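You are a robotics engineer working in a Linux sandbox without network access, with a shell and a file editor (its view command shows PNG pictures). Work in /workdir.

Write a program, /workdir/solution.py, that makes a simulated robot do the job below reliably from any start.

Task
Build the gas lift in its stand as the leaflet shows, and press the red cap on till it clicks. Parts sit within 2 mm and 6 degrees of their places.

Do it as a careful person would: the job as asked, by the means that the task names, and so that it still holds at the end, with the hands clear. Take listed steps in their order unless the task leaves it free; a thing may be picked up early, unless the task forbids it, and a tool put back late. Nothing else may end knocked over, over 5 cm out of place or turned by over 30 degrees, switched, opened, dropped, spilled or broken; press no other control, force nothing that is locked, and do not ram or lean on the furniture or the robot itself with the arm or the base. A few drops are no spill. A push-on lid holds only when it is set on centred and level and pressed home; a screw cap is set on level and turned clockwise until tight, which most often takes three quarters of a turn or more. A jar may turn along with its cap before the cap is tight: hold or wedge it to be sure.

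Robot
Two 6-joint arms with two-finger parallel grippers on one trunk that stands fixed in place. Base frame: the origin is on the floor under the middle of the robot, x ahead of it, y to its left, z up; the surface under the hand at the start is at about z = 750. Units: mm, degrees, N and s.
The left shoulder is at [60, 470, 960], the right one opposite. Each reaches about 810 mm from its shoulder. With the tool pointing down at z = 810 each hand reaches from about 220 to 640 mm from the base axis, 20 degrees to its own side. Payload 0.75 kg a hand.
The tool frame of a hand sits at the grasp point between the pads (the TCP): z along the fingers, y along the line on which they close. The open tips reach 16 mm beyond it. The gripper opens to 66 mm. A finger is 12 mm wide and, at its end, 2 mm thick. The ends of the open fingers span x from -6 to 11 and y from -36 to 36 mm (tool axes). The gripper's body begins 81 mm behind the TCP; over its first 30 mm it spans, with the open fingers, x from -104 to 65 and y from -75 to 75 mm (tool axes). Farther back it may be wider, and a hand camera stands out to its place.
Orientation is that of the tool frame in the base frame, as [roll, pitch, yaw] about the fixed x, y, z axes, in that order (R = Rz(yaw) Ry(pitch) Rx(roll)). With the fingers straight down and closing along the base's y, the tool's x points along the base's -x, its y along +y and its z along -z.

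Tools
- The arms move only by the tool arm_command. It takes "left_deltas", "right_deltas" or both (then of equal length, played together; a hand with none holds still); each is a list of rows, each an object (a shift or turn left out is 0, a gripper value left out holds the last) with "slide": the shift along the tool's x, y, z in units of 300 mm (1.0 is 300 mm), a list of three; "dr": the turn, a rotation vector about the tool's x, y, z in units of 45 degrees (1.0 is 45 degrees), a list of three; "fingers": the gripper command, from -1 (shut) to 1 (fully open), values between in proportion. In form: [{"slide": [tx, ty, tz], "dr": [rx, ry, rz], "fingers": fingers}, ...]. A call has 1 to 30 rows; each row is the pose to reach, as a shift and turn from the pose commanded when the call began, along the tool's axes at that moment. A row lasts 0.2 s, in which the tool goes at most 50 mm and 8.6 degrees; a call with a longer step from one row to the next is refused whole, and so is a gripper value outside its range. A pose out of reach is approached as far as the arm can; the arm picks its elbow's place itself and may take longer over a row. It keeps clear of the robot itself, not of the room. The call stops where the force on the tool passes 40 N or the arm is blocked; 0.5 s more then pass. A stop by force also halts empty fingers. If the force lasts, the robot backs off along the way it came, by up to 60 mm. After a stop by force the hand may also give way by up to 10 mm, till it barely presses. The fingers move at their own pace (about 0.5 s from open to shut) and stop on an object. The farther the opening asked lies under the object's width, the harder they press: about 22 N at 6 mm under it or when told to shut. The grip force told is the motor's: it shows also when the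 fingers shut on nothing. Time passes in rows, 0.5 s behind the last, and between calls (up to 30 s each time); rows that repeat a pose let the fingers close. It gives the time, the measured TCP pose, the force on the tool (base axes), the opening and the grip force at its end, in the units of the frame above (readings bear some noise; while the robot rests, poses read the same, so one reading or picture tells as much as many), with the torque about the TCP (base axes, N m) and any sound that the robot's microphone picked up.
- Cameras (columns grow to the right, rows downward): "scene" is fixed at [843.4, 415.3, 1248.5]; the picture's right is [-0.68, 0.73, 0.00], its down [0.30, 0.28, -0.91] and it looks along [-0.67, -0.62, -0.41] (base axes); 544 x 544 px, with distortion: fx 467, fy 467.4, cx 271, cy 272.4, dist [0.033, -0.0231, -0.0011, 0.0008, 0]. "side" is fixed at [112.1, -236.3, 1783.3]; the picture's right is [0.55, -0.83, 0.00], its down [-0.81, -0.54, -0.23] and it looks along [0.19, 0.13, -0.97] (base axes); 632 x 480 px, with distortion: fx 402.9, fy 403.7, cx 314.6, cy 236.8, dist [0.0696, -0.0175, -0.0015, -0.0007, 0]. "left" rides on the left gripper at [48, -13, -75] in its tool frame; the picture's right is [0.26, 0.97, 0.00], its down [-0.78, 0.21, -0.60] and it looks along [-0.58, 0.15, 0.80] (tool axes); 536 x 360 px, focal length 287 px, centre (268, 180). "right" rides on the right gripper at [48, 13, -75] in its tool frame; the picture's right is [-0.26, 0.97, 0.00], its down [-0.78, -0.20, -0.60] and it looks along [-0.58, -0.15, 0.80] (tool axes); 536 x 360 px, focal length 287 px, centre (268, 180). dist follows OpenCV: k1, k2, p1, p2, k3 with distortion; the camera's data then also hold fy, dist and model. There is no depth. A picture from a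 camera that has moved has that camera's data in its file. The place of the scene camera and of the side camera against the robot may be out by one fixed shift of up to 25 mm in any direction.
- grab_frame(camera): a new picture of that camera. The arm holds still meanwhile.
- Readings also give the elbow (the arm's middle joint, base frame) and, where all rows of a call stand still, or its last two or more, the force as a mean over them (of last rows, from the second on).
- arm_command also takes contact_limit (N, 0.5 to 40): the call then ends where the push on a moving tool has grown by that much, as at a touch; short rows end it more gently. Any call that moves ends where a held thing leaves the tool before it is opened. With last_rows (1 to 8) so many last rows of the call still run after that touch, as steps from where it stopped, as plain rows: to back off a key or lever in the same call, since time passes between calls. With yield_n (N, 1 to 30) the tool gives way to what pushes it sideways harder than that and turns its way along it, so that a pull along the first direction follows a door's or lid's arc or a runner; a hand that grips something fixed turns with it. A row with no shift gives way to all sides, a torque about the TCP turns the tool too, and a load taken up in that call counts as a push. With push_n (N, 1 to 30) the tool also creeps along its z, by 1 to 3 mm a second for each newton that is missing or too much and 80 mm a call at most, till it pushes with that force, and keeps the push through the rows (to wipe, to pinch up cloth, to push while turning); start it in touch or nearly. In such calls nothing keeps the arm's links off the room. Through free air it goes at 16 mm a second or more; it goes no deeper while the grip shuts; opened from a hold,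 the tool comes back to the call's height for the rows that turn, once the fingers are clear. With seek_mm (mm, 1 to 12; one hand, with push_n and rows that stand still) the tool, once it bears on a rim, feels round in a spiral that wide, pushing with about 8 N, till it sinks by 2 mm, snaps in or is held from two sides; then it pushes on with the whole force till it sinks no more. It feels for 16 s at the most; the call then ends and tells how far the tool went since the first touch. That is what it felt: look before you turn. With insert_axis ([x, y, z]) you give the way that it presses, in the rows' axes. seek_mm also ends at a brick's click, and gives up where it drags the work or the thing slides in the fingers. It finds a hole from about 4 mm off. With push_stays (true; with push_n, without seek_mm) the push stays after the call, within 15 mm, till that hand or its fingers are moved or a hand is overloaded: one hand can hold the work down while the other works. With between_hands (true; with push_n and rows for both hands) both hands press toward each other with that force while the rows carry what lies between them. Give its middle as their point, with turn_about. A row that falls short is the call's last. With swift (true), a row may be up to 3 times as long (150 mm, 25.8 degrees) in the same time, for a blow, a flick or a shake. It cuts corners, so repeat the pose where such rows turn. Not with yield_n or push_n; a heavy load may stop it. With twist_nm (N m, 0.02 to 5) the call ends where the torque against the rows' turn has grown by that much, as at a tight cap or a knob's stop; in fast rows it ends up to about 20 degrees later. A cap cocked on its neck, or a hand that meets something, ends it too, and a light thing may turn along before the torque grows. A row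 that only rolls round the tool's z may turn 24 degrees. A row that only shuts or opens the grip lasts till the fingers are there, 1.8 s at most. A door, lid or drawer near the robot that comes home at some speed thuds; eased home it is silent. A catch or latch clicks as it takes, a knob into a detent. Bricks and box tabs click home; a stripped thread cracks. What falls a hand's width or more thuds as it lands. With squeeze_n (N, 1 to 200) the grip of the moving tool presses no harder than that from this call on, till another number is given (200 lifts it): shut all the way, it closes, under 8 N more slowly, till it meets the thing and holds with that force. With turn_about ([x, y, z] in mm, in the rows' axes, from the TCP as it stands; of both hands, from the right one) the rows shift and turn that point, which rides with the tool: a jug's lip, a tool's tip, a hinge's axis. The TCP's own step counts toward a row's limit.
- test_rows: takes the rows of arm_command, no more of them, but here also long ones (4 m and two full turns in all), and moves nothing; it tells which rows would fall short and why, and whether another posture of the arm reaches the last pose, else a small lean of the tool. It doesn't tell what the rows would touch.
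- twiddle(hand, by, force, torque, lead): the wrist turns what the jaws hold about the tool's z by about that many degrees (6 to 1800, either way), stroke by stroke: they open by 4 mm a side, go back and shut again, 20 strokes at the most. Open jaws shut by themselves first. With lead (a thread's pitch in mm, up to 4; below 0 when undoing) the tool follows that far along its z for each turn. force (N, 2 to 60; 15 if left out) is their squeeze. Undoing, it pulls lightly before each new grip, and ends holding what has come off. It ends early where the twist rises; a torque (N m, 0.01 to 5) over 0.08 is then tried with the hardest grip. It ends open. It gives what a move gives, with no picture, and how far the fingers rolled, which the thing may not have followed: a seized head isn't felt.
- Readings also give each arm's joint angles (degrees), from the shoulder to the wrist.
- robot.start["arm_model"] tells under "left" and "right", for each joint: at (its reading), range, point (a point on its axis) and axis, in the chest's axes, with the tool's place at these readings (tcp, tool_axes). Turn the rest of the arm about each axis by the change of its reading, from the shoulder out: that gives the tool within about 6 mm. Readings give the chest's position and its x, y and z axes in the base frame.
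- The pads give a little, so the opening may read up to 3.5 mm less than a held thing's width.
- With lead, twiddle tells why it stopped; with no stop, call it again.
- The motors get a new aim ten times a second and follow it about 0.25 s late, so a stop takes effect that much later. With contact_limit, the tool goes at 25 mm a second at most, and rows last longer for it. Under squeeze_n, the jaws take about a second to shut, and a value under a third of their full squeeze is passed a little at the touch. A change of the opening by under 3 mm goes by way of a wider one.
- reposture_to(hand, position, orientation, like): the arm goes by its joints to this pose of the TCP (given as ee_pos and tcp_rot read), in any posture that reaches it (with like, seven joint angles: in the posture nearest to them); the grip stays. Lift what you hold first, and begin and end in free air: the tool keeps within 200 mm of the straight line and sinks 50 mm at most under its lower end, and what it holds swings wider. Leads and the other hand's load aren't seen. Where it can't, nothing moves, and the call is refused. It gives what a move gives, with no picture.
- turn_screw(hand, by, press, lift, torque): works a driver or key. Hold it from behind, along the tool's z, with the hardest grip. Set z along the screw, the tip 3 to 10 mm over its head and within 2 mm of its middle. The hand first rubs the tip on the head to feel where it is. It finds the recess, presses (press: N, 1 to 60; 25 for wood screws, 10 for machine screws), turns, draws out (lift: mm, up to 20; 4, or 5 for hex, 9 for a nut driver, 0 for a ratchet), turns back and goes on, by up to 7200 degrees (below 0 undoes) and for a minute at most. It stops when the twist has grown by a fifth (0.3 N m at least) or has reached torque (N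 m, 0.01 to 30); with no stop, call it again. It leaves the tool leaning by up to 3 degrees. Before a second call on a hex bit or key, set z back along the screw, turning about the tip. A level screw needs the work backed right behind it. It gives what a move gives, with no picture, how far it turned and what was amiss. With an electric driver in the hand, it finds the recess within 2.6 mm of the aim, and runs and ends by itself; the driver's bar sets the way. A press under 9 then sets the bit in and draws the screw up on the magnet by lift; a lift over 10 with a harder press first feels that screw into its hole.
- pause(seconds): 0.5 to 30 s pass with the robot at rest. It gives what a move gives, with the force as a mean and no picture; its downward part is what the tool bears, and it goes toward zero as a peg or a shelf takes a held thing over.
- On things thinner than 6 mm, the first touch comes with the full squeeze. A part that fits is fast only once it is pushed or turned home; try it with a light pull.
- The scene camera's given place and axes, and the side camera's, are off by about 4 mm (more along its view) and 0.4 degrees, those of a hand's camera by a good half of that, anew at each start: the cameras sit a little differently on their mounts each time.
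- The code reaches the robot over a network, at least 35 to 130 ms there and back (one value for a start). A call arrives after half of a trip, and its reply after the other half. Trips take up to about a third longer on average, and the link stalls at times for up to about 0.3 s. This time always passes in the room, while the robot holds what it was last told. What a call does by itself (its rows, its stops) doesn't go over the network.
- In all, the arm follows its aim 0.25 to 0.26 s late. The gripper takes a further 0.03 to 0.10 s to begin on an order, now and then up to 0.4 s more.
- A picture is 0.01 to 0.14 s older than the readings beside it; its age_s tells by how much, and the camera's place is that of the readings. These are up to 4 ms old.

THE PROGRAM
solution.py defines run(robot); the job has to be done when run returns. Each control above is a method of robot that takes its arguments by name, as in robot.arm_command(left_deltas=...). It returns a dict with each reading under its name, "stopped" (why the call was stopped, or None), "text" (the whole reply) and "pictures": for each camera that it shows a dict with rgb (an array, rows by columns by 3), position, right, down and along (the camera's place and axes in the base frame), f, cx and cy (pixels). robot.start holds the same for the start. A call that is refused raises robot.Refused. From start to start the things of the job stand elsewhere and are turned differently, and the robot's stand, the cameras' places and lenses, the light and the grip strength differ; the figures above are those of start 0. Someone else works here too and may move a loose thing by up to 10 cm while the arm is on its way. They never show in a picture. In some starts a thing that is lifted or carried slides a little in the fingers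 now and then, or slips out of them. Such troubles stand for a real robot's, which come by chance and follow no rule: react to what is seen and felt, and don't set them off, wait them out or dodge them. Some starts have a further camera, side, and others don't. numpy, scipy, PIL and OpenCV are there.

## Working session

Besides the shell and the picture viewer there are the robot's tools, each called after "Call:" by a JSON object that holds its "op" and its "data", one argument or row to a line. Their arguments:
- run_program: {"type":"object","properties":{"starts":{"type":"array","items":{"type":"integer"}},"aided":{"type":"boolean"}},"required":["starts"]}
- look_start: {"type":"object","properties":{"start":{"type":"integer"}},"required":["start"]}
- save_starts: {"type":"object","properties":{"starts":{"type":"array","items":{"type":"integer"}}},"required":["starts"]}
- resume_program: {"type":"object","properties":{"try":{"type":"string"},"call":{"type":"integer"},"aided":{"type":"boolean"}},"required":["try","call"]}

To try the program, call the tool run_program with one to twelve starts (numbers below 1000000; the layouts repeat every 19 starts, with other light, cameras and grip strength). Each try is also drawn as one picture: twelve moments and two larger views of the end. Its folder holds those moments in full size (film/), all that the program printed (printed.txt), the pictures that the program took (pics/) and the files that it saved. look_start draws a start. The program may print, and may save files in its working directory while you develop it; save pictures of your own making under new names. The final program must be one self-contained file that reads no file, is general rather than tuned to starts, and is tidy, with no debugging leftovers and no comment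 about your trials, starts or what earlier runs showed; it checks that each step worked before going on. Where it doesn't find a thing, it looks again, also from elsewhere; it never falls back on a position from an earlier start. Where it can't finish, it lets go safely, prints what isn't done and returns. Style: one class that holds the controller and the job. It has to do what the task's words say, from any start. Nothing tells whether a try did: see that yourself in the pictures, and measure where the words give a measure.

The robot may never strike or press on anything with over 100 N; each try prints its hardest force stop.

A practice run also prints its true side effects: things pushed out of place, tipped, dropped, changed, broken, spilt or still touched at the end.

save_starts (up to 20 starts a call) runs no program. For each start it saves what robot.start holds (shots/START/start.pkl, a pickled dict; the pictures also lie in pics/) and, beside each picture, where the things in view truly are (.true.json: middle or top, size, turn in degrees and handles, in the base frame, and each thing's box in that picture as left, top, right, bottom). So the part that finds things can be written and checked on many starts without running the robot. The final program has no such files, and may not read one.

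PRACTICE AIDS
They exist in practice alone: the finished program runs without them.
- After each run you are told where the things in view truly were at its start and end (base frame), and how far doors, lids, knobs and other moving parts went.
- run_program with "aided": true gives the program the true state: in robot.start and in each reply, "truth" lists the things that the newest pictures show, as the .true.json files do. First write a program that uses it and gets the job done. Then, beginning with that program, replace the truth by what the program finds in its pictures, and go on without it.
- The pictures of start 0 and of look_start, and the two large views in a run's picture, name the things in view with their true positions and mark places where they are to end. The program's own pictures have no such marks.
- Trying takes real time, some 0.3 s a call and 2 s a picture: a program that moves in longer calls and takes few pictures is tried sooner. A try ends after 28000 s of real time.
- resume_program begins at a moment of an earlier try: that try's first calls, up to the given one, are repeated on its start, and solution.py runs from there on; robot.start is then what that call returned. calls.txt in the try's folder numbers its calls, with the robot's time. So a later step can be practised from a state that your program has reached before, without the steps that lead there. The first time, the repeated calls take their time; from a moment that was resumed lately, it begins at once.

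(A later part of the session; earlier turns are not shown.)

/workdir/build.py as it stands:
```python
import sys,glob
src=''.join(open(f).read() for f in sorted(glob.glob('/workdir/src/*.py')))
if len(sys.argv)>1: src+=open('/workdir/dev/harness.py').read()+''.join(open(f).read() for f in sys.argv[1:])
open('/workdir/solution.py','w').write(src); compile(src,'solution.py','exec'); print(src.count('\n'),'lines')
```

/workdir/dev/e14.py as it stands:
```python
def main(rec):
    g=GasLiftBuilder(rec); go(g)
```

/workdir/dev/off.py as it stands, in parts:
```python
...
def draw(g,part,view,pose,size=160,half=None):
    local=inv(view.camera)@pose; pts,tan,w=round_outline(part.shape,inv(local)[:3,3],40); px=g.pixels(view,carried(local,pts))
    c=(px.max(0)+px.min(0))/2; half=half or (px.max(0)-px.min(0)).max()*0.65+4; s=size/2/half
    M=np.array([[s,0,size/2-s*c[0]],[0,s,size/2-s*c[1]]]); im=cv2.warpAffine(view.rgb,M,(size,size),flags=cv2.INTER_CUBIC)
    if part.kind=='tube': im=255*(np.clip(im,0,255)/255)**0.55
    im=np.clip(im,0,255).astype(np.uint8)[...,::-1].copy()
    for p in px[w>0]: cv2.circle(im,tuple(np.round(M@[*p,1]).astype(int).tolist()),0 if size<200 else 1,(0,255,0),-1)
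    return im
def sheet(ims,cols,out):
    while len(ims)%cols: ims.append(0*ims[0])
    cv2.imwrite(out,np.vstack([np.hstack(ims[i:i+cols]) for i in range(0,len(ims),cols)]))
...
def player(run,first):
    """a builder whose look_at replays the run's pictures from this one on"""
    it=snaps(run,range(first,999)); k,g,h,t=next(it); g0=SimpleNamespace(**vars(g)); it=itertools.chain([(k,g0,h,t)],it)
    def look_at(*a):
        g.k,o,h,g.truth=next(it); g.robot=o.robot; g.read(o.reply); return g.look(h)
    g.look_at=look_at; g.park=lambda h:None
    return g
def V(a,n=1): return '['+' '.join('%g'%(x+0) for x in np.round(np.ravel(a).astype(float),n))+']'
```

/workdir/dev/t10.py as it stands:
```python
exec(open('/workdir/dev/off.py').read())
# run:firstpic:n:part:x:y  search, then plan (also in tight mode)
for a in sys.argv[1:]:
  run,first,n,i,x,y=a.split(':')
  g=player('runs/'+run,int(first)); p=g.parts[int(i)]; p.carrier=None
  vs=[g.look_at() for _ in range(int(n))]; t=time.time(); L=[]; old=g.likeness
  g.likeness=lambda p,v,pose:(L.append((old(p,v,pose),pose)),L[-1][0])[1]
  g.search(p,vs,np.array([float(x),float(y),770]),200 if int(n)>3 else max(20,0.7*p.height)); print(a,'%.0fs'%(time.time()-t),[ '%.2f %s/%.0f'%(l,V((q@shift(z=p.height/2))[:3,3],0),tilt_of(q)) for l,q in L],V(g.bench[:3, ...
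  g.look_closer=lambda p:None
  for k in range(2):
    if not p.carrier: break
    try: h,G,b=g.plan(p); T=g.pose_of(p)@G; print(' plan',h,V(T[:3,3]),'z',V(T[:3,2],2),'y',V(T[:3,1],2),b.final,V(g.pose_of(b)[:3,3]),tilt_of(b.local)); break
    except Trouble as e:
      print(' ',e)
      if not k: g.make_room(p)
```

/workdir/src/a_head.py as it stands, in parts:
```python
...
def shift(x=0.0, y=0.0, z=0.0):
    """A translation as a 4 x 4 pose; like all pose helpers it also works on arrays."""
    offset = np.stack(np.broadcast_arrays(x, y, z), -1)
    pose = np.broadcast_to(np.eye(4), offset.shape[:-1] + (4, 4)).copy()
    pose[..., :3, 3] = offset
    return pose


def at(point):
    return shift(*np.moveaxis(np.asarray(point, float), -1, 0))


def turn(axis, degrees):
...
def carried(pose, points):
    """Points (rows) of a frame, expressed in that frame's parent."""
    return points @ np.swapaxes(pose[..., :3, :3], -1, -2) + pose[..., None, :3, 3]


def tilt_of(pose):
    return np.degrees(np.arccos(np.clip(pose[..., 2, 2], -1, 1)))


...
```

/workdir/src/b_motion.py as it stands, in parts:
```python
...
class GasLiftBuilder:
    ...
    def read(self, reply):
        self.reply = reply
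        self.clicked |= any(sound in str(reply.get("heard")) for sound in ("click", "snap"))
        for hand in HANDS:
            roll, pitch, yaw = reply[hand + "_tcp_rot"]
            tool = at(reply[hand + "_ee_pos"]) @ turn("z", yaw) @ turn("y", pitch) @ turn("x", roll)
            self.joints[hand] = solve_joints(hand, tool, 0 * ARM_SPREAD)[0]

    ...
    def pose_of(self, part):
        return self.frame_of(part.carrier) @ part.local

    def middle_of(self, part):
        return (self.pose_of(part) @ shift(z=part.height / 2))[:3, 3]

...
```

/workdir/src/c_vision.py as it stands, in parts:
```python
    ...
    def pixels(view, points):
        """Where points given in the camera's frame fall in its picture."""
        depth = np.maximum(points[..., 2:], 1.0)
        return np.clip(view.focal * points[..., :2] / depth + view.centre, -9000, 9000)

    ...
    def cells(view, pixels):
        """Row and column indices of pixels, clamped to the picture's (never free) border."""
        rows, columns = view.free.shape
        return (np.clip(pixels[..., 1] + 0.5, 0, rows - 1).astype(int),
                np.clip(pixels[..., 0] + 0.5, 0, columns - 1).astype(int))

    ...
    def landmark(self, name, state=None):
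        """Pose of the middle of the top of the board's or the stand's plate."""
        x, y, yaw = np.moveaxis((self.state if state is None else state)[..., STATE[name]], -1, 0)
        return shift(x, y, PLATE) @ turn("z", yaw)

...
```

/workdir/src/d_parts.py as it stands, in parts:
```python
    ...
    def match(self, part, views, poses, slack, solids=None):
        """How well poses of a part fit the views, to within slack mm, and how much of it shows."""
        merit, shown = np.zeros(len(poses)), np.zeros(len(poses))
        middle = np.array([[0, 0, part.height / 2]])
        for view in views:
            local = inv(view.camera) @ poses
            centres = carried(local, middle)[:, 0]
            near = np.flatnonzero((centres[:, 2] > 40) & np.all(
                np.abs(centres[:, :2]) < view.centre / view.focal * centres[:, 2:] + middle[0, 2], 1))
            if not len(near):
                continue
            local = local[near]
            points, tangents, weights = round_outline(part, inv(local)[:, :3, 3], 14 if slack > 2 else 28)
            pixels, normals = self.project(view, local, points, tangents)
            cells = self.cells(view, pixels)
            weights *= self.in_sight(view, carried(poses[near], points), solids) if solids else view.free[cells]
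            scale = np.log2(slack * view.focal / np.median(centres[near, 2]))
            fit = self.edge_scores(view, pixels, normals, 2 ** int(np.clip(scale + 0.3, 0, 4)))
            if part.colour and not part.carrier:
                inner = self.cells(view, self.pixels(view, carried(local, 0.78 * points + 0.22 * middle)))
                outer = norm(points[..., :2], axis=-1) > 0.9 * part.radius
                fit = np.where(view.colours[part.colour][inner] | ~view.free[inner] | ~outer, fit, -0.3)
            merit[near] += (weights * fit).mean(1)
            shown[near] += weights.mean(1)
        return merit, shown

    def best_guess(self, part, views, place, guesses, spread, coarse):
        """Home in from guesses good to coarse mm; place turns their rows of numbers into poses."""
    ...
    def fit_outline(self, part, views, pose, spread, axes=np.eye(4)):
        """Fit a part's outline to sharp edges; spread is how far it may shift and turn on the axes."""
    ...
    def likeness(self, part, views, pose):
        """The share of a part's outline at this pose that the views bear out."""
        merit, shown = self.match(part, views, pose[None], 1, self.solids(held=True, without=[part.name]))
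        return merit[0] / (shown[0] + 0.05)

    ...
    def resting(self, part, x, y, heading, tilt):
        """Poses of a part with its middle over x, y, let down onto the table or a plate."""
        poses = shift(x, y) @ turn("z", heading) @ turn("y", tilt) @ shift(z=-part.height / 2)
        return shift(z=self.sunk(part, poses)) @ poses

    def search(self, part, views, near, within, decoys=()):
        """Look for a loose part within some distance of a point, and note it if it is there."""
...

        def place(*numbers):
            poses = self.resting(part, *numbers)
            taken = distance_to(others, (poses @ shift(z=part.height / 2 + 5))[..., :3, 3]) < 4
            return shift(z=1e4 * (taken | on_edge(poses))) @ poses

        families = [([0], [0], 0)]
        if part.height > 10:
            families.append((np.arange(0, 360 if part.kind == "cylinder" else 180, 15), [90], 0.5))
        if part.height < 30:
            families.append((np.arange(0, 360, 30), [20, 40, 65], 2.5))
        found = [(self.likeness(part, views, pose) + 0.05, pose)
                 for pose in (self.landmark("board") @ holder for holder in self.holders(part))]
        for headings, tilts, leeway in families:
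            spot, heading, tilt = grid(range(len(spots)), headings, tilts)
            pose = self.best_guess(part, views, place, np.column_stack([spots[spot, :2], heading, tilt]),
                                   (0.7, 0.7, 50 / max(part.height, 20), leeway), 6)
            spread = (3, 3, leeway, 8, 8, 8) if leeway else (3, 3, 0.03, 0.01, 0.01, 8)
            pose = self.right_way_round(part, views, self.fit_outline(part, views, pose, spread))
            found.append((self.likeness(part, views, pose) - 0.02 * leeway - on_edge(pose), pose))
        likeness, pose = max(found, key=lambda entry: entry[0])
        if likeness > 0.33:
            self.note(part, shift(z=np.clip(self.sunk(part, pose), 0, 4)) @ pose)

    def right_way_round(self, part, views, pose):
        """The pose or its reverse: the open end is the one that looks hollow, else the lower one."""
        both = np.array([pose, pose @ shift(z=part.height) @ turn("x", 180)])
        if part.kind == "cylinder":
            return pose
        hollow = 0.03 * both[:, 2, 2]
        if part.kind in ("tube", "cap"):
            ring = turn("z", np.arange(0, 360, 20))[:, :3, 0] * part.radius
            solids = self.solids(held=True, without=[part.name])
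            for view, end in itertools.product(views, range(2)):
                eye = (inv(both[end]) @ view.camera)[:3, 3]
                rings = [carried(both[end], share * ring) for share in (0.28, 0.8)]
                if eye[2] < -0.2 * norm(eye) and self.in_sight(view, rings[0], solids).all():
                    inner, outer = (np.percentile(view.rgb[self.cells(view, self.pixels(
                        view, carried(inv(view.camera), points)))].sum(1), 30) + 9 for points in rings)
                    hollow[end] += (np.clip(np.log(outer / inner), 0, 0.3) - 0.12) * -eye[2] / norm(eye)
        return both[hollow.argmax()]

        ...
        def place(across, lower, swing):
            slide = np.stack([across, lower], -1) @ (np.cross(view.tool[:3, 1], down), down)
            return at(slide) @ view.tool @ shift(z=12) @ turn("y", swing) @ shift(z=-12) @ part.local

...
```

View /workdir/my/a.png

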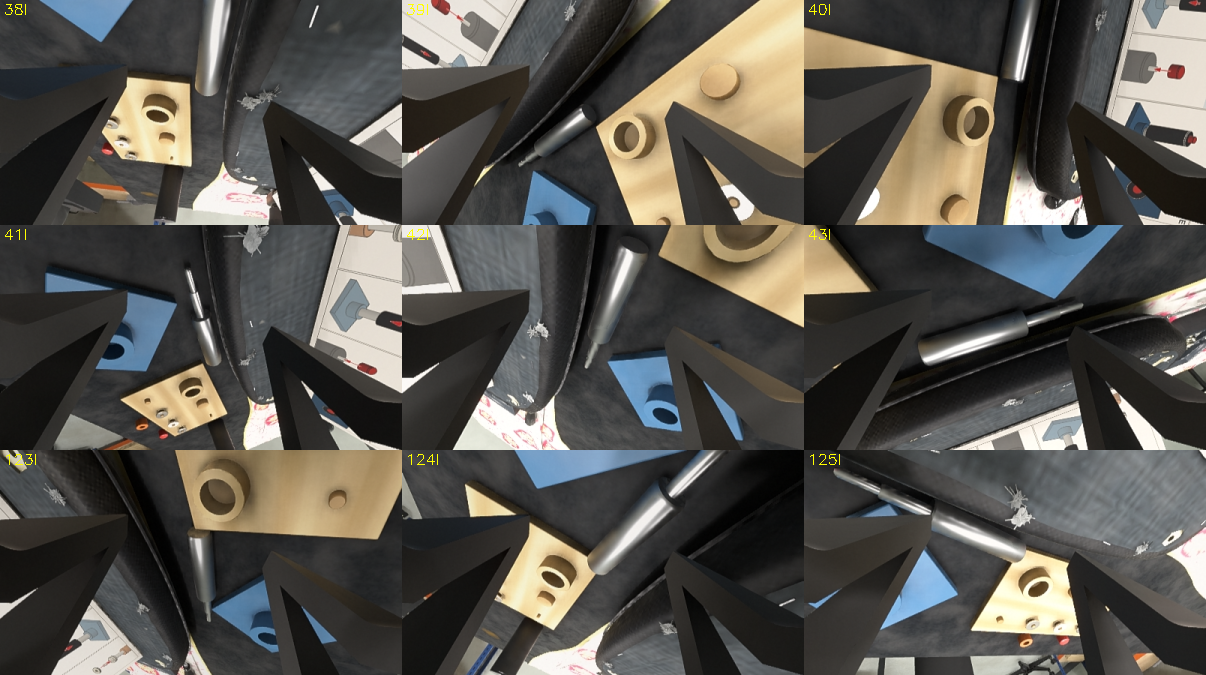

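```bash
cd /workdir && cat > dev/t11.py <<'EOF'
exec(open('/workdir/dev/off.py').read())
# lying tall parts: likeness at the true pose against what the search finds
C=[('027_start164',26,12,0,(556,179,764),(0.02,1,0)),('027_start164',41,3,0,(556,179,764),(0.02,1,0)),('027_start164',49,12,0,(556,179,764),(0.02,1,0)),('027_start164',86,3,0,(542,178,764),(0.05,1,0)),('027_start164',123,3,0,(537,180,764),(0.1,1,0)),('027_start164',111,12,0,(537,180,764),(0.1,1,0)),('027_start164',131,12,0,(537,180,764),(0.1,1,0))]
ims=[]
for run,first,n,i,c,ax in C:
  g=player('runs/'+run,first); p=g.parts[i]; p.carrier=None
  vs=[g.look_at() for _ in range(n)]
  T=at(c)@turn('z',np.degrees(np.arctan2(ax[1],ax[0])))@turn('y',90)@shift(z=-p.height/2)
  F=g.fit_outline(p,vs,T,(2,2,0.5,3,3,3))
  print(run,first,'true %.2f fit %.2f'%(g.likeness(p,vs,T),g.likeness(p,vs,F)),V((F@shift(z=p.height/2))[:3,3]),[('%.2f'%g.likeness(p,[v],F),''.join(a[0] for a in v.anchors)) for v in vs if g.match(p,[v],F[None],1)[1]>0.1])
  ims+=[draw(g,p,v,F,240) for v in vs if g.match(p,[v],F[None],1)[1]>0.3][:3]
sheet(ims,6,'my/a.png')
EOF
sed -i 's/round_outline(part.shape,/round_outline(part,/' dev/off.py; python dev/t11.py; grep -A40 "DROPPING gas" runs/027_start154/out.txt | tail -22| cut -c1-120
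```

```text
027_start164 26 true 0.18 fit 0.26 [556.5 179.3 762.8] [('0.18', 's'), ('0.27', 'sb'), ('0.29', 'sb'), ('0.13', 'sb'), ('0.30', 'b'), ('0.24', 'sb'), ('0.07', 'sb'), ('0.24', 'sb')]
027_start164 41 true 0.27 fit 0.37 [556.6 178.5 761.6] [('0.37', 'sb'), ('0.17', 'b'), ('0.50', 's')]
027_start164 49 true 0.23 fit 0.34 [555.6 179 762.9] [('0.33', 'sb'), ('0.33', 'sb'), ('0.30', 'sb'), ('0.26', 'sb'), ('0.38', 'sb'), ('0.32', 'b'), ('0.39', 'sb'), ('0.26', 'sb')]
027_start164 86 true 0.29 fit 0.34 [541.5 178.7 763.7] [('0.14', 'sb'), ('0.31', 'sb'), ('0.59', 'b')]
027_start164 123 true 0.33 fit 0.44 [536.9 180.3 762.5] [('0.43', 'b'), ('0.46', 'sb'), ('0.27', 'sb')]
027_start164 111 true 0.19 fit 0.32 [534.8 179.1 763] [('0.27', 'sb'), ('0.22', 'sb'), ('0.36', 'sb'), ('0.40', 'sb'), ('0.41', 'sb'), ('0.24', 'b'), ('0.24', 'sb'), ('0.28', 'sb')]
027_start164 131 true 0.22 fit 0.26 [536.4 179.2 761.9] [('0.18', 'sb'), ('0.18', 'sb'), ('0.25', 'sb'), ('0.12', 'sb'), ('0.16', 'sb'), ('0.31', 'sb'), ('0.31', 'sb'), ('0.24', 'sb'), ('0.29', 'sb'), ('0.26', 'sb'), ('0.25', 'sb')]
#203 p80 search cylinder [314 175 779]/93 [0.08 0.17 0.39]
#211 p83 search cylinder None [0.09 0.12 0.29]
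#211 p83 search cylinder [339 113 782]/86 [0.08 0.17 0.39]
#217 p86 search cylinder None [0.08 0.1 0.3]
#217 p86 search cylinder None [0.08 0.2 0.28]
#217 p86 search cylinder None [0.08 0.2 0.33]
#221 p88 seated False 0.05 d[0.4 0 -2] rip m[0 0 93.5]/0 t[42 -126 23]/87
#221 p88 advance TROUBLE the gas cylinder isn't on its seat [0.33 0.05]
#249 p100 search cylinder [339 113 783]/86 [0.07 0.13 0.39]
#256 p103 search cylinder [339 113 784]/86 [0.08 0.12 0.52]
#256 p103 === gas cylinder right pitch 50 relay q[57 56 59 37 41 -83]
#259 p104 confirm 0.63 m[40.1 -127 21.9]/84 t[42 -126 23]/87 s 
#261 p105 confirm 0.59 m[39.4 -125.5 21.9]/86 t[42 -126 23]/87 b?s 
#265 p105 sink 6..0 -> None F[2 3.4 2.7 2.7 2.6 3.7] lag[0.3 0.1 -0.3]
#268 p106 cg [0.53 0.55] w27.1 [-71.7 1.1 68.1][49.7 -0.7] m[13.3 -137.2 234.8]/85 t[16 -140 235]/85 s
#268 p106 rest [221 -12 750]/0
#271 p107 cg [0.6 0.6] w27.1 [-71.1 0.9 69][49.1 -0.5] m[-79.4 -250.5 102.4]/0 t[-75 -254 103]/0 b
#273 p108 cg [0.56 0.56] w27.1 [-71 0.8 69][49.1 -0.5] m[-79.2 -250.1 85.4]/0 t[-75 -253 86]/1 b
#278 p108 sink 8..-12 -> -0.5 F[1.2 1.2 0.4 0.1 2.6 5.4] lag[1.3 -0.1 4.8]
#282 p108 === gas cylinder left pitch -0  q[-73 39 72 6 71 -2]
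#285 p109 confirm 0.54 m[-77.6 -250.6 77.5]/0 t[-73 -253 77]/0 b 
#287 p110 confirm 0.53 m[-77.7 -250.7 77.5]/0 t[-73 -253 77]/0 b 
```

View /workdir/my/a.png

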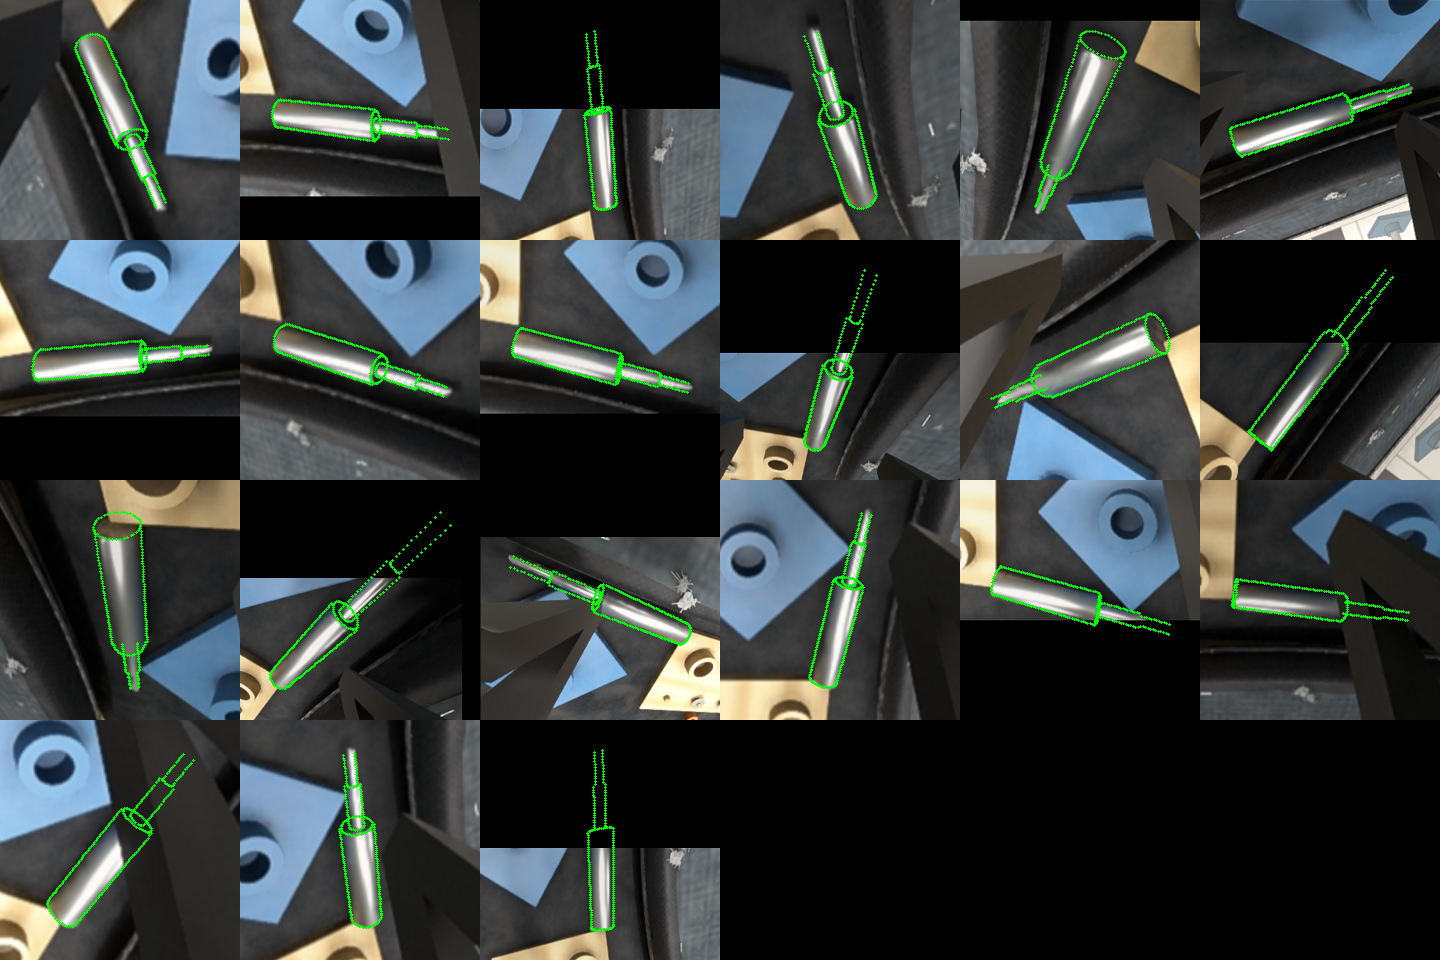

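```bash
cd /workdir && for f in $(grep -l "search cylinder" runs/*/out.txt); do d=$(dirname $f); echo "$d $(ls $d/snaps.pkl 2>/dev/null | wc -l) $(grep "search cylinder" $f | head -3 | cut -c1-60 | tr '\n' '|')"; done; du -sh runs; df -h /workdir | tail -1
```

```text
runs/024_start120 1 #107 p41 search cylinder [560 480 764]/90 [0.08 0.12 0.4]|#113 p44 search cylinder None [0.4 0.09 0.23]|#145 p58 search cylinder [565 458 764]/90 [0.09 0.24 0.39]|
runs/026_start136 1 #121 p47 search cylinder None [0.09 0.14 0.2]|#154 p61 search cylinder None [0.08 0.18 0.33]|#187 p75 search cylinder None [0.07 0.26 0.27]|
runs/027_start154 1 #102 p37 search cylinder [338 113 780]/88 [0.07 0.14 0.36]|#109 p40 search cylinder None [0.09 0.1 0.28]|#109 p40 search cylinder None [0.07 0.14 0.24]|
runs/027_start164 1 #100 p37 search cylinder [545 66 766]/96 [0.1 0.12 0.39]|#107 p40 search cylinder None [0.1 0.08 0.26]|#107 p40 search cylinder [553 179 766]/87 [0.1 0.12 0.41]|
2.9G	runs
/dev/vda        252G  4.5G   77G   6% /
```

```bash
cd /workdir && grep -E "search cylinder|seated False|TROUBLE" runs/024_start120/out.txt | head -12 | cut -c1-120; grep -E "search cylinder|seated False|TROUBLE" runs/026_start136/out.txt | head -5 | cut -c1-120; cat > /tmp/ed.py <<'EOF'
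exec(open('dev/ed.py').read())
sub(D,("""            merit[near] +=""","""            if part.kind == "cylinder" and not part.carrier:  # lying, it has faint flanks but gleams along its middle
                core, flank = (view.rgb[self.cells(view, self.pixels(view, carried(local, points * (share, share, 1))))]
                               for share in (0.2, 0.85))
                gleam = np.clip(np.log((core.min(-1) + 9) / (flank.min(-1) + 9)), -0.3, 0.3)
                fit += gleam * (np.abs(poses[near, 2, 2:3]) < 0.7)
            merit[near] +="""))
EOF
python /tmp/ed.py; sed -i 's/^  for k in range(2):/  for k in range(2*("PLAN" in os.environ)):/' dev/t10.py; python dev/t10.py 027_start164:{38:3:0:545:66,41:3:0:553:179,86:3:0:544:68,123:3:0:525:113,26:12:0:489:89,111:12:0:540:180,131:12:0:540:180} 027_start154:{26:12:0:310:218,38:3:0:338:113,55:3:0:338:113,58:3:0:314:175,61:3:0:501:-144} 024_start120:{30:12:0:500:400,42:3:0:560:480} | cut -c1-150
```

```text
#70 p25 lower TROUBLE the gas cylinder slipped out of the fingers [0.62 0.36]
#107 p41 search cylinder [560 480 764]/90 [0.08 0.12 0.4]
#113 p44 search cylinder None [0.4 0.09 0.23]
#117 p46 seated False 0.07 d[-0.1 0 -0.2] rip m[0 0 93.5]/0 t[-65 -73 7]/100
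#117 p46 advance TROUBLE the gas cylinder isn't on its seat [0.23 0.07]
#145 p58 search cylinder [565 458 764]/90 [0.09 0.24 0.39]
#153 p61 search cylinder None [0.39 0.1 0.25]
#158 p63 seated False 0.09 d[0.2 0.3 3.2] rip m[0 0 93.5]/0 t[-65 -73 7]/100
#158 p63 advance TROUBLE the gas cylinder isn't on its seat [0.25 0.09]
#186 p75 search cylinder None [0.14 0.14 0.3]
#191 p77 seated False 0.04 d[0 0 0.8] rip m[0 0 93.5]/0 t[-65 -73 7]/100
#191 p77 advance TROUBLE the gas cylinder isn't on its seat [0.3 0.04]
#83 p31 travel TROUBLE the gas cylinder slipped out of the fingers [0.31 0.19]
#121 p47 search cylinder None [0.09 0.14 0.2]
#126 p49 seated False 0.10 d[0.2 0.3 0.4] rip m[0 0 93.5]/0 t[818 138 -748]/90
#126 p49 advance TROUBLE the gas cylinder isn't on its seat [0.2 0.1]
#154 p61 search cylinder None [0.08 0.18 0.33]
027_start164:38:3:0:545:66 5s ['0.10 [491 46 850]/0', '0.16 [610 -29 839]/0', '0.73 [556 180 764]/88'] [450.4 -43.1 762]
027_start164:41:3:0:553:179 5s ['0.14 [491 46 850]/0', '0.17 [521 82 851]/0', '0.47 [558 190 765]/95'] [450.4 -43.1 762]
027_start164:86:3:0:544:68 6s ['0.10 [491 45 850]/0', '0.11 [605 -25 839]/0', '0.55 [541 179 764]/89'] [450.4 -43.1 762]
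027_start164:123:3:0:525:113 6s ['0.06 [490 45 850]/0', '0.13 [472 28 850]/0', '0.48 [535 180 765]/95'] [450.4 -43.1 762]
027_start164:26:12:0:489:89 22s ['0.10 [491 46 850]/0', '0.12 [380 103 851]/0', '0.50 [552 177 766]/95'] [450.4 -43.1 762]
027_start164:111:12:0:540:180 19s ['0.10 [490 45 850]/0', '0.12 [616 360 839]/0', '0.47 [532 178 766]/93'] [450.4 -43.1 762]
027_start164:131:12:0:540:180 18s ['0.08 [490 45 850]/0', '0.11 [612 353 839]/0', '0.50 [533 178 765]/95'] [450.4 -43.1 762]
027_start154:26:12:0:310:218 19s ['0.07 [382 65 850]/0', '0.14 [343 103 851]/0', '0.57 [338 113 781]/87'] [332.7 -20.8 762]
027_start154:38:3:0:338:113 4s ['0.09 [382 65 850]/0', '0.18 [310 185 850]/0', '0.60 [313 175 778]/94'] [332.7 -20.8 762]
027_start154:55:3:0:338:113 4s ['0.06 [382 65 850]/0', '0.17 [438 92 851]/0', '0.63 [305 195 777]/94'] [332.7 -20.8 762]
027_start154:58:3:0:314:175 4s ['0.06 [382 65 850]/0', '0.15 [329 128 851]/0', '0.41 [358 98 778]/94'] [332.7 -20.8 762]
027_start154:61:3:0:501:-144 5s ['0.10 [382 65 850]/0', '0.12 [393 -78 850]/0', '0.25 [502 -142 764]/84'] [332.7 -20.8 762]
024_start120:30:12:0:500:400 12s ['0.03 [376 -16 850]/0', '0.11 [500 259 838]/0', '0.38 [499 483 764]/100'] [341.9 -108.4 762]
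024_start120:42:3:0:560:480 4s ['0.03 [357 -6 850]/0', '0.18 [543 427 839]/0', '0.28 [544 436 764]/91'] [341.9 -108.4 762]
```

```bash
cd /workdir && cat > /tmp/t.py <<'EOF'
exec(open('/workdir/dev/off.py').read())
ims=[]
for first in (38,55,58):
  g=player('runs/027_start154',first); p=g.parts[0]; p.carrier=None
  vs=[g.look_at() for _ in range(3)]
  g.search(p,vs,np.array([338,113,780]),124); F=g.pose_of(p); p.carrier=None
  print(V(F[:3,2],2),[ (t['centre'],t['tilt']) for t in g.truth if t['name']=='gas cylinder'],[t['centre'] for t in g.truth if 'stand' in t['name']],V(g.landmark('stand')[:3,3]))
  ims+=[draw(g,p,v,F,300,170) for v in vs]
sheet(ims,5,'my/a.png')
EOF
python /tmp/t.py
```

```text
[-0.38 0.92 -0.07] [([340.0, 121.0, 785.0], 87)] [[298.0, 247.0, 771.0]] [299.2 239.8 762]
[-0.38 0.92 -0.07] [([340.0, 121.0, 785.0], 87)] [[298.0, 247.0, 771.0]] [299.3 239.8 762]
[0.38 -0.92 0.06] [([340.0, 121.0, 785.0], 87)] [[298.0, 247.0, 771.0]] [299.5 239.8 762]
```

View /workdir/my/a.png

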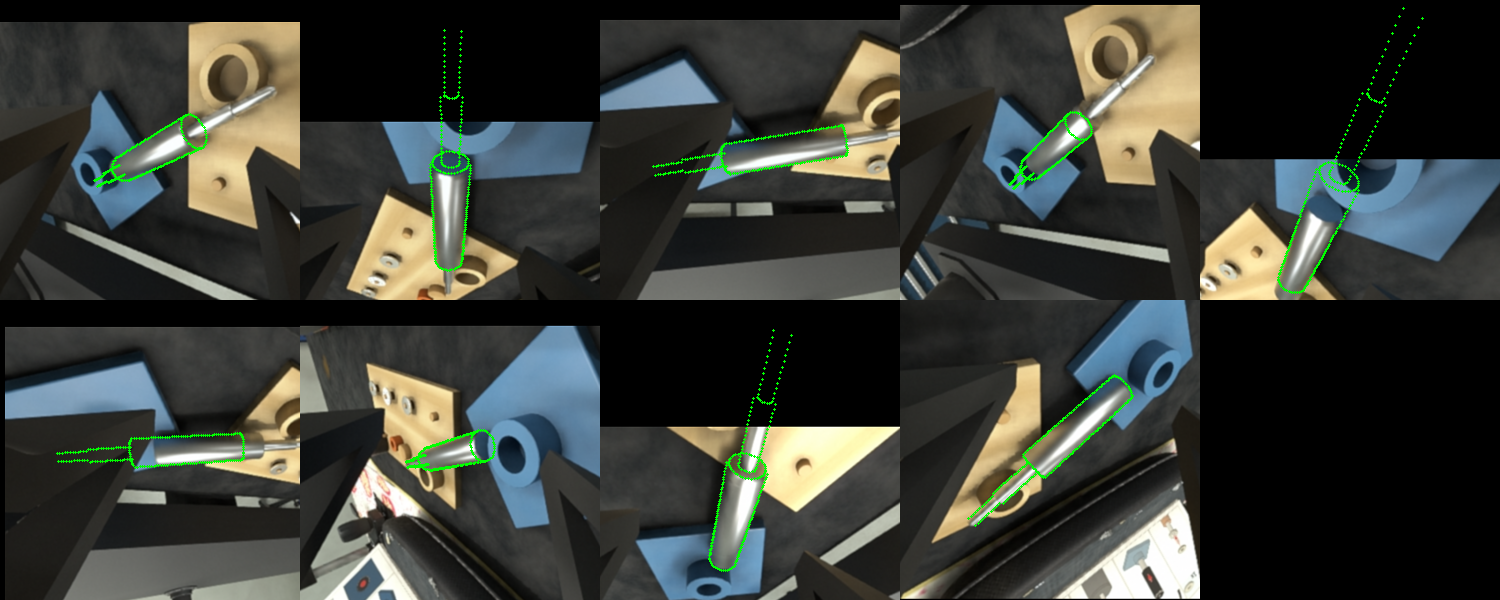

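```bash
cd /workdir && cat > /tmp/ed.py <<'EOF'
exec(open('dev/ed.py').read())
sub(D,("""        def place(*numbers):
            poses = self.resting(part, *numbers)
""","""        def place(propped, *numbers):
            poses = shift(z=np.abs(propped)) @ self.resting(part, *numbers)
"""),("""            pose = self.best_guess(part, views, place, np.column_stack([spots[spot, :2], heading, tilt]),
                                   (0.7, 0.7, 50 / max(part.height, 20), leeway), 6)
            spread = (3, 3, leeway, 8, 8, 8) if leeway else (3, 3, 0.03, 0.01, 0.01, 8)
            pose = self.right_way_round(part, views, self.fit_outline(part, views, pose, spread))
""","""            pose = self.best_guess(part, views, place, np.column_stack([0 * spot, spots[spot, :2], heading, tilt]),
                                   (leeway * (part.height > 100), 0.7, 0.7, 50 / max(part.height, 20), leeway), 6)
            spread = (3, 3, leeway, 8, 8, 8) if leeway else (3, 3, 0.03, 0.01, 0.01, 8)
            pose = self.right_way_round(part, views, self.fit_outline(part, views, pose, spread))
"""),("else 180, 15), [90], 0.5))","else 180, 15), [90], 0.6))"),
('''        """The pose or its reverse: the open end is the one that looks hollow, else the lower one."""
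        both = np.array([pose, pose @ shift(z=part.height) @ turn("x", 180)])
        if part.kind == "cylinder":
            return pose
''','''        """The pose or its reverse, told by the rod, by the end that looks hollow, or else by the lower end."""
        both = np.array([pose, pose @ shift(z=sum(part.steps[0][1:])) @ turn("x", 180)])
        if part.kind == "cylinder":
            return both[self.match(part, views, both, 2)[0].argmax() if tilt_of(pose) > 45 else 0]
'''))
EOF
python /tmp/ed.py; python dev/t10.py 027_start164:{38:3:0:545:66,41:3:0:553:179,86:3:0:544:68,123:3:0:525:113,26:12:0:489:89} 027_start154:{26:12:0:310:218,38:3:0:338:113,55:3:0:338:113,58:3:0:314:175} 024_start120:30:12:0:300:100 | cut -c1-150; grep -h "stand" runs/024_start120/out.txt | head -3
```

```text
027_start164:38:3:0:545:66 5s ['0.10 [491 46 850]/0', '0.10 [594 -19 838]/0', '0.72 [556 180 764]/88'] [450.4 -43.1 762]
027_start164:41:3:0:553:179 5s ['0.14 [491 46 850]/0', '0.17 [521 82 850]/0', '0.50 [557 178 765]/96'] [450.4 -43.1 762]
027_start164:86:3:0:544:68 5s ['0.10 [491 45 850]/0', '0.10 [605 -25 839]/0', '0.52 [542 180 763]/89'] [450.4 -43.1 762]
027_start164:123:3:0:525:113 4s ['0.06 [490 45 850]/0', '0.13 [472 28 850]/0', '0.48 [535 180 765]/95'] [450.4 -43.1 762]
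027_start164:26:12:0:489:89 22s ['0.10 [491 46 850]/0', '0.10 [618 -33 839]/0', '0.49 [556 179 763]/88'] [450.4 -43.1 762]
027_start154:26:12:0:310:218 20s ['0.07 [382 65 850]/0', '0.14 [344 103 851]/0', '0.59 [338 113 783]/86'] [332.7 -20.8 762]
027_start154:38:3:0:338:113 5s ['0.09 [382 65 850]/0', '0.18 [310 184 850]/0', '0.60 [339 113 783]/88'] [332.7 -20.8 762]
027_start154:55:3:0:338:113 5s ['0.06 [382 65 850]/0', '0.17 [438 92 851]/0', '0.71 [339 113 784]/85'] [332.7 -20.8 762]
027_start154:58:3:0:314:175 5s ['0.06 [382 65 850]/0', '0.15 [329 128 851]/0', '0.61 [344 102 785]/87'] [332.7 -20.8 762]
024_start120:30:12:0:300:100 22s ['0.03 [376 -16 850]/0', '0.13 [432 112 838]/0', '0.46 [292 12 779]/83'] [341.9 -108.4 762]
    g.stand_back=sb; g.pick=pk; g.build(); P('END',[p.name for p in g.undone()],'cpu %.0f'%time.process_time())
    self.stand_back()
```

```bash
cd /workdir && cat > /tmp/t.py <<'EOF'
exec(open('/workdir/dev/off.py').read())
ims=[]
for first in (30,47):
  g=player('runs/024_start120',first); p=g.parts[0]; p.carrier=None
  vs=[];T={}
  for _ in range(12): vs.append(g.look_at()); T.update({t['name']:t for t in g.truth})
  g.search(p,vs,np.array([300,100,780]),200); F=g.pose_of(p); m=g.middle_of(p); p.carrier=None
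  print(V(m),V(F[:3,2],2),g.likeness(p,vs,F),[ (t['centre'],t['tilt']) for t in T.values() if t['name']=='gas cylinder'],[t['centre'] for t in T.values() if 'stand' in t['name']],V(g.landmark('stand')[:3,3]))
  ims+=[draw(g,p,v,F,300,90) for v in vs if g.match(p,[v],F[None],1)[1]>0.4][:4]
sheet(ims,4,'my/a.png')
EOF
python /tmp/t.py
```

```text
[292 12.1 778.8] [0.65 -0.75 0.12] 0.4568312747145534 [([252.0, 66.0, 769.0], 100)] [[317.0, 139.0, 771.0]] [313 137.5 762]
[249.9 62.8 768.8] [-0.63 0.75 -0.17] 0.6743417271989494 [([252.0, 66.0, 769.0], 100)] [[317.0, 139.0, 771.0]] [313.8 137.5 762]
```

View /workdir/my/a.png

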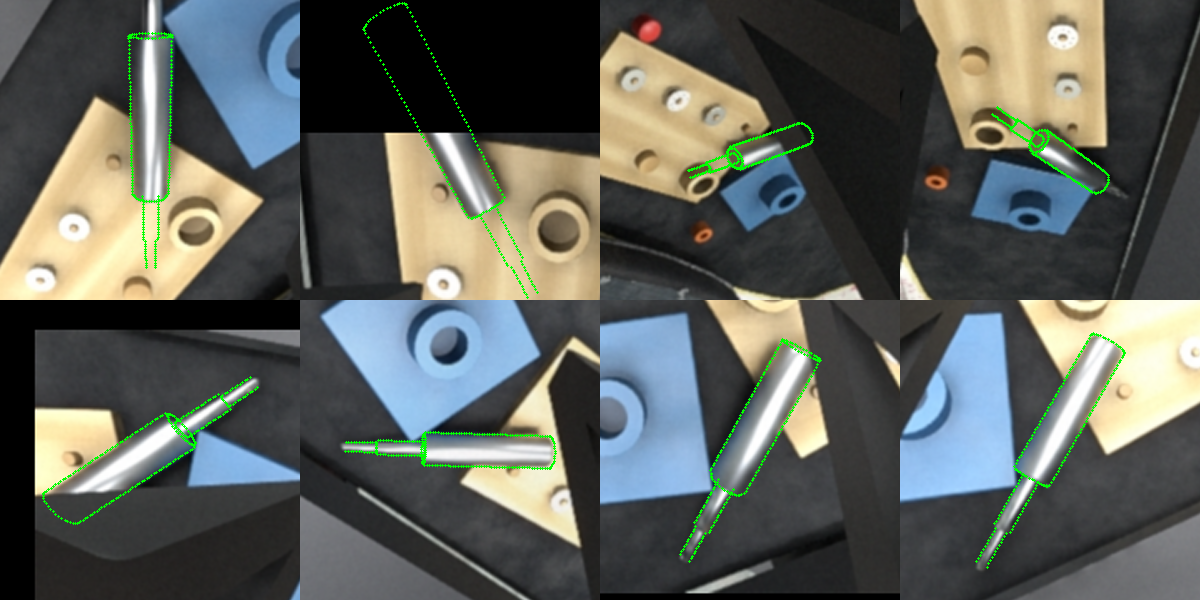

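```bash
cd /workdir && python build.py dev/spy.py dev/e14.py && awk 'length>120{print FILENAME": "FNR": "length}' src/*.py; rm -rf runs/01[0-9]_* runs/00*
```

```text
1705 lines
```

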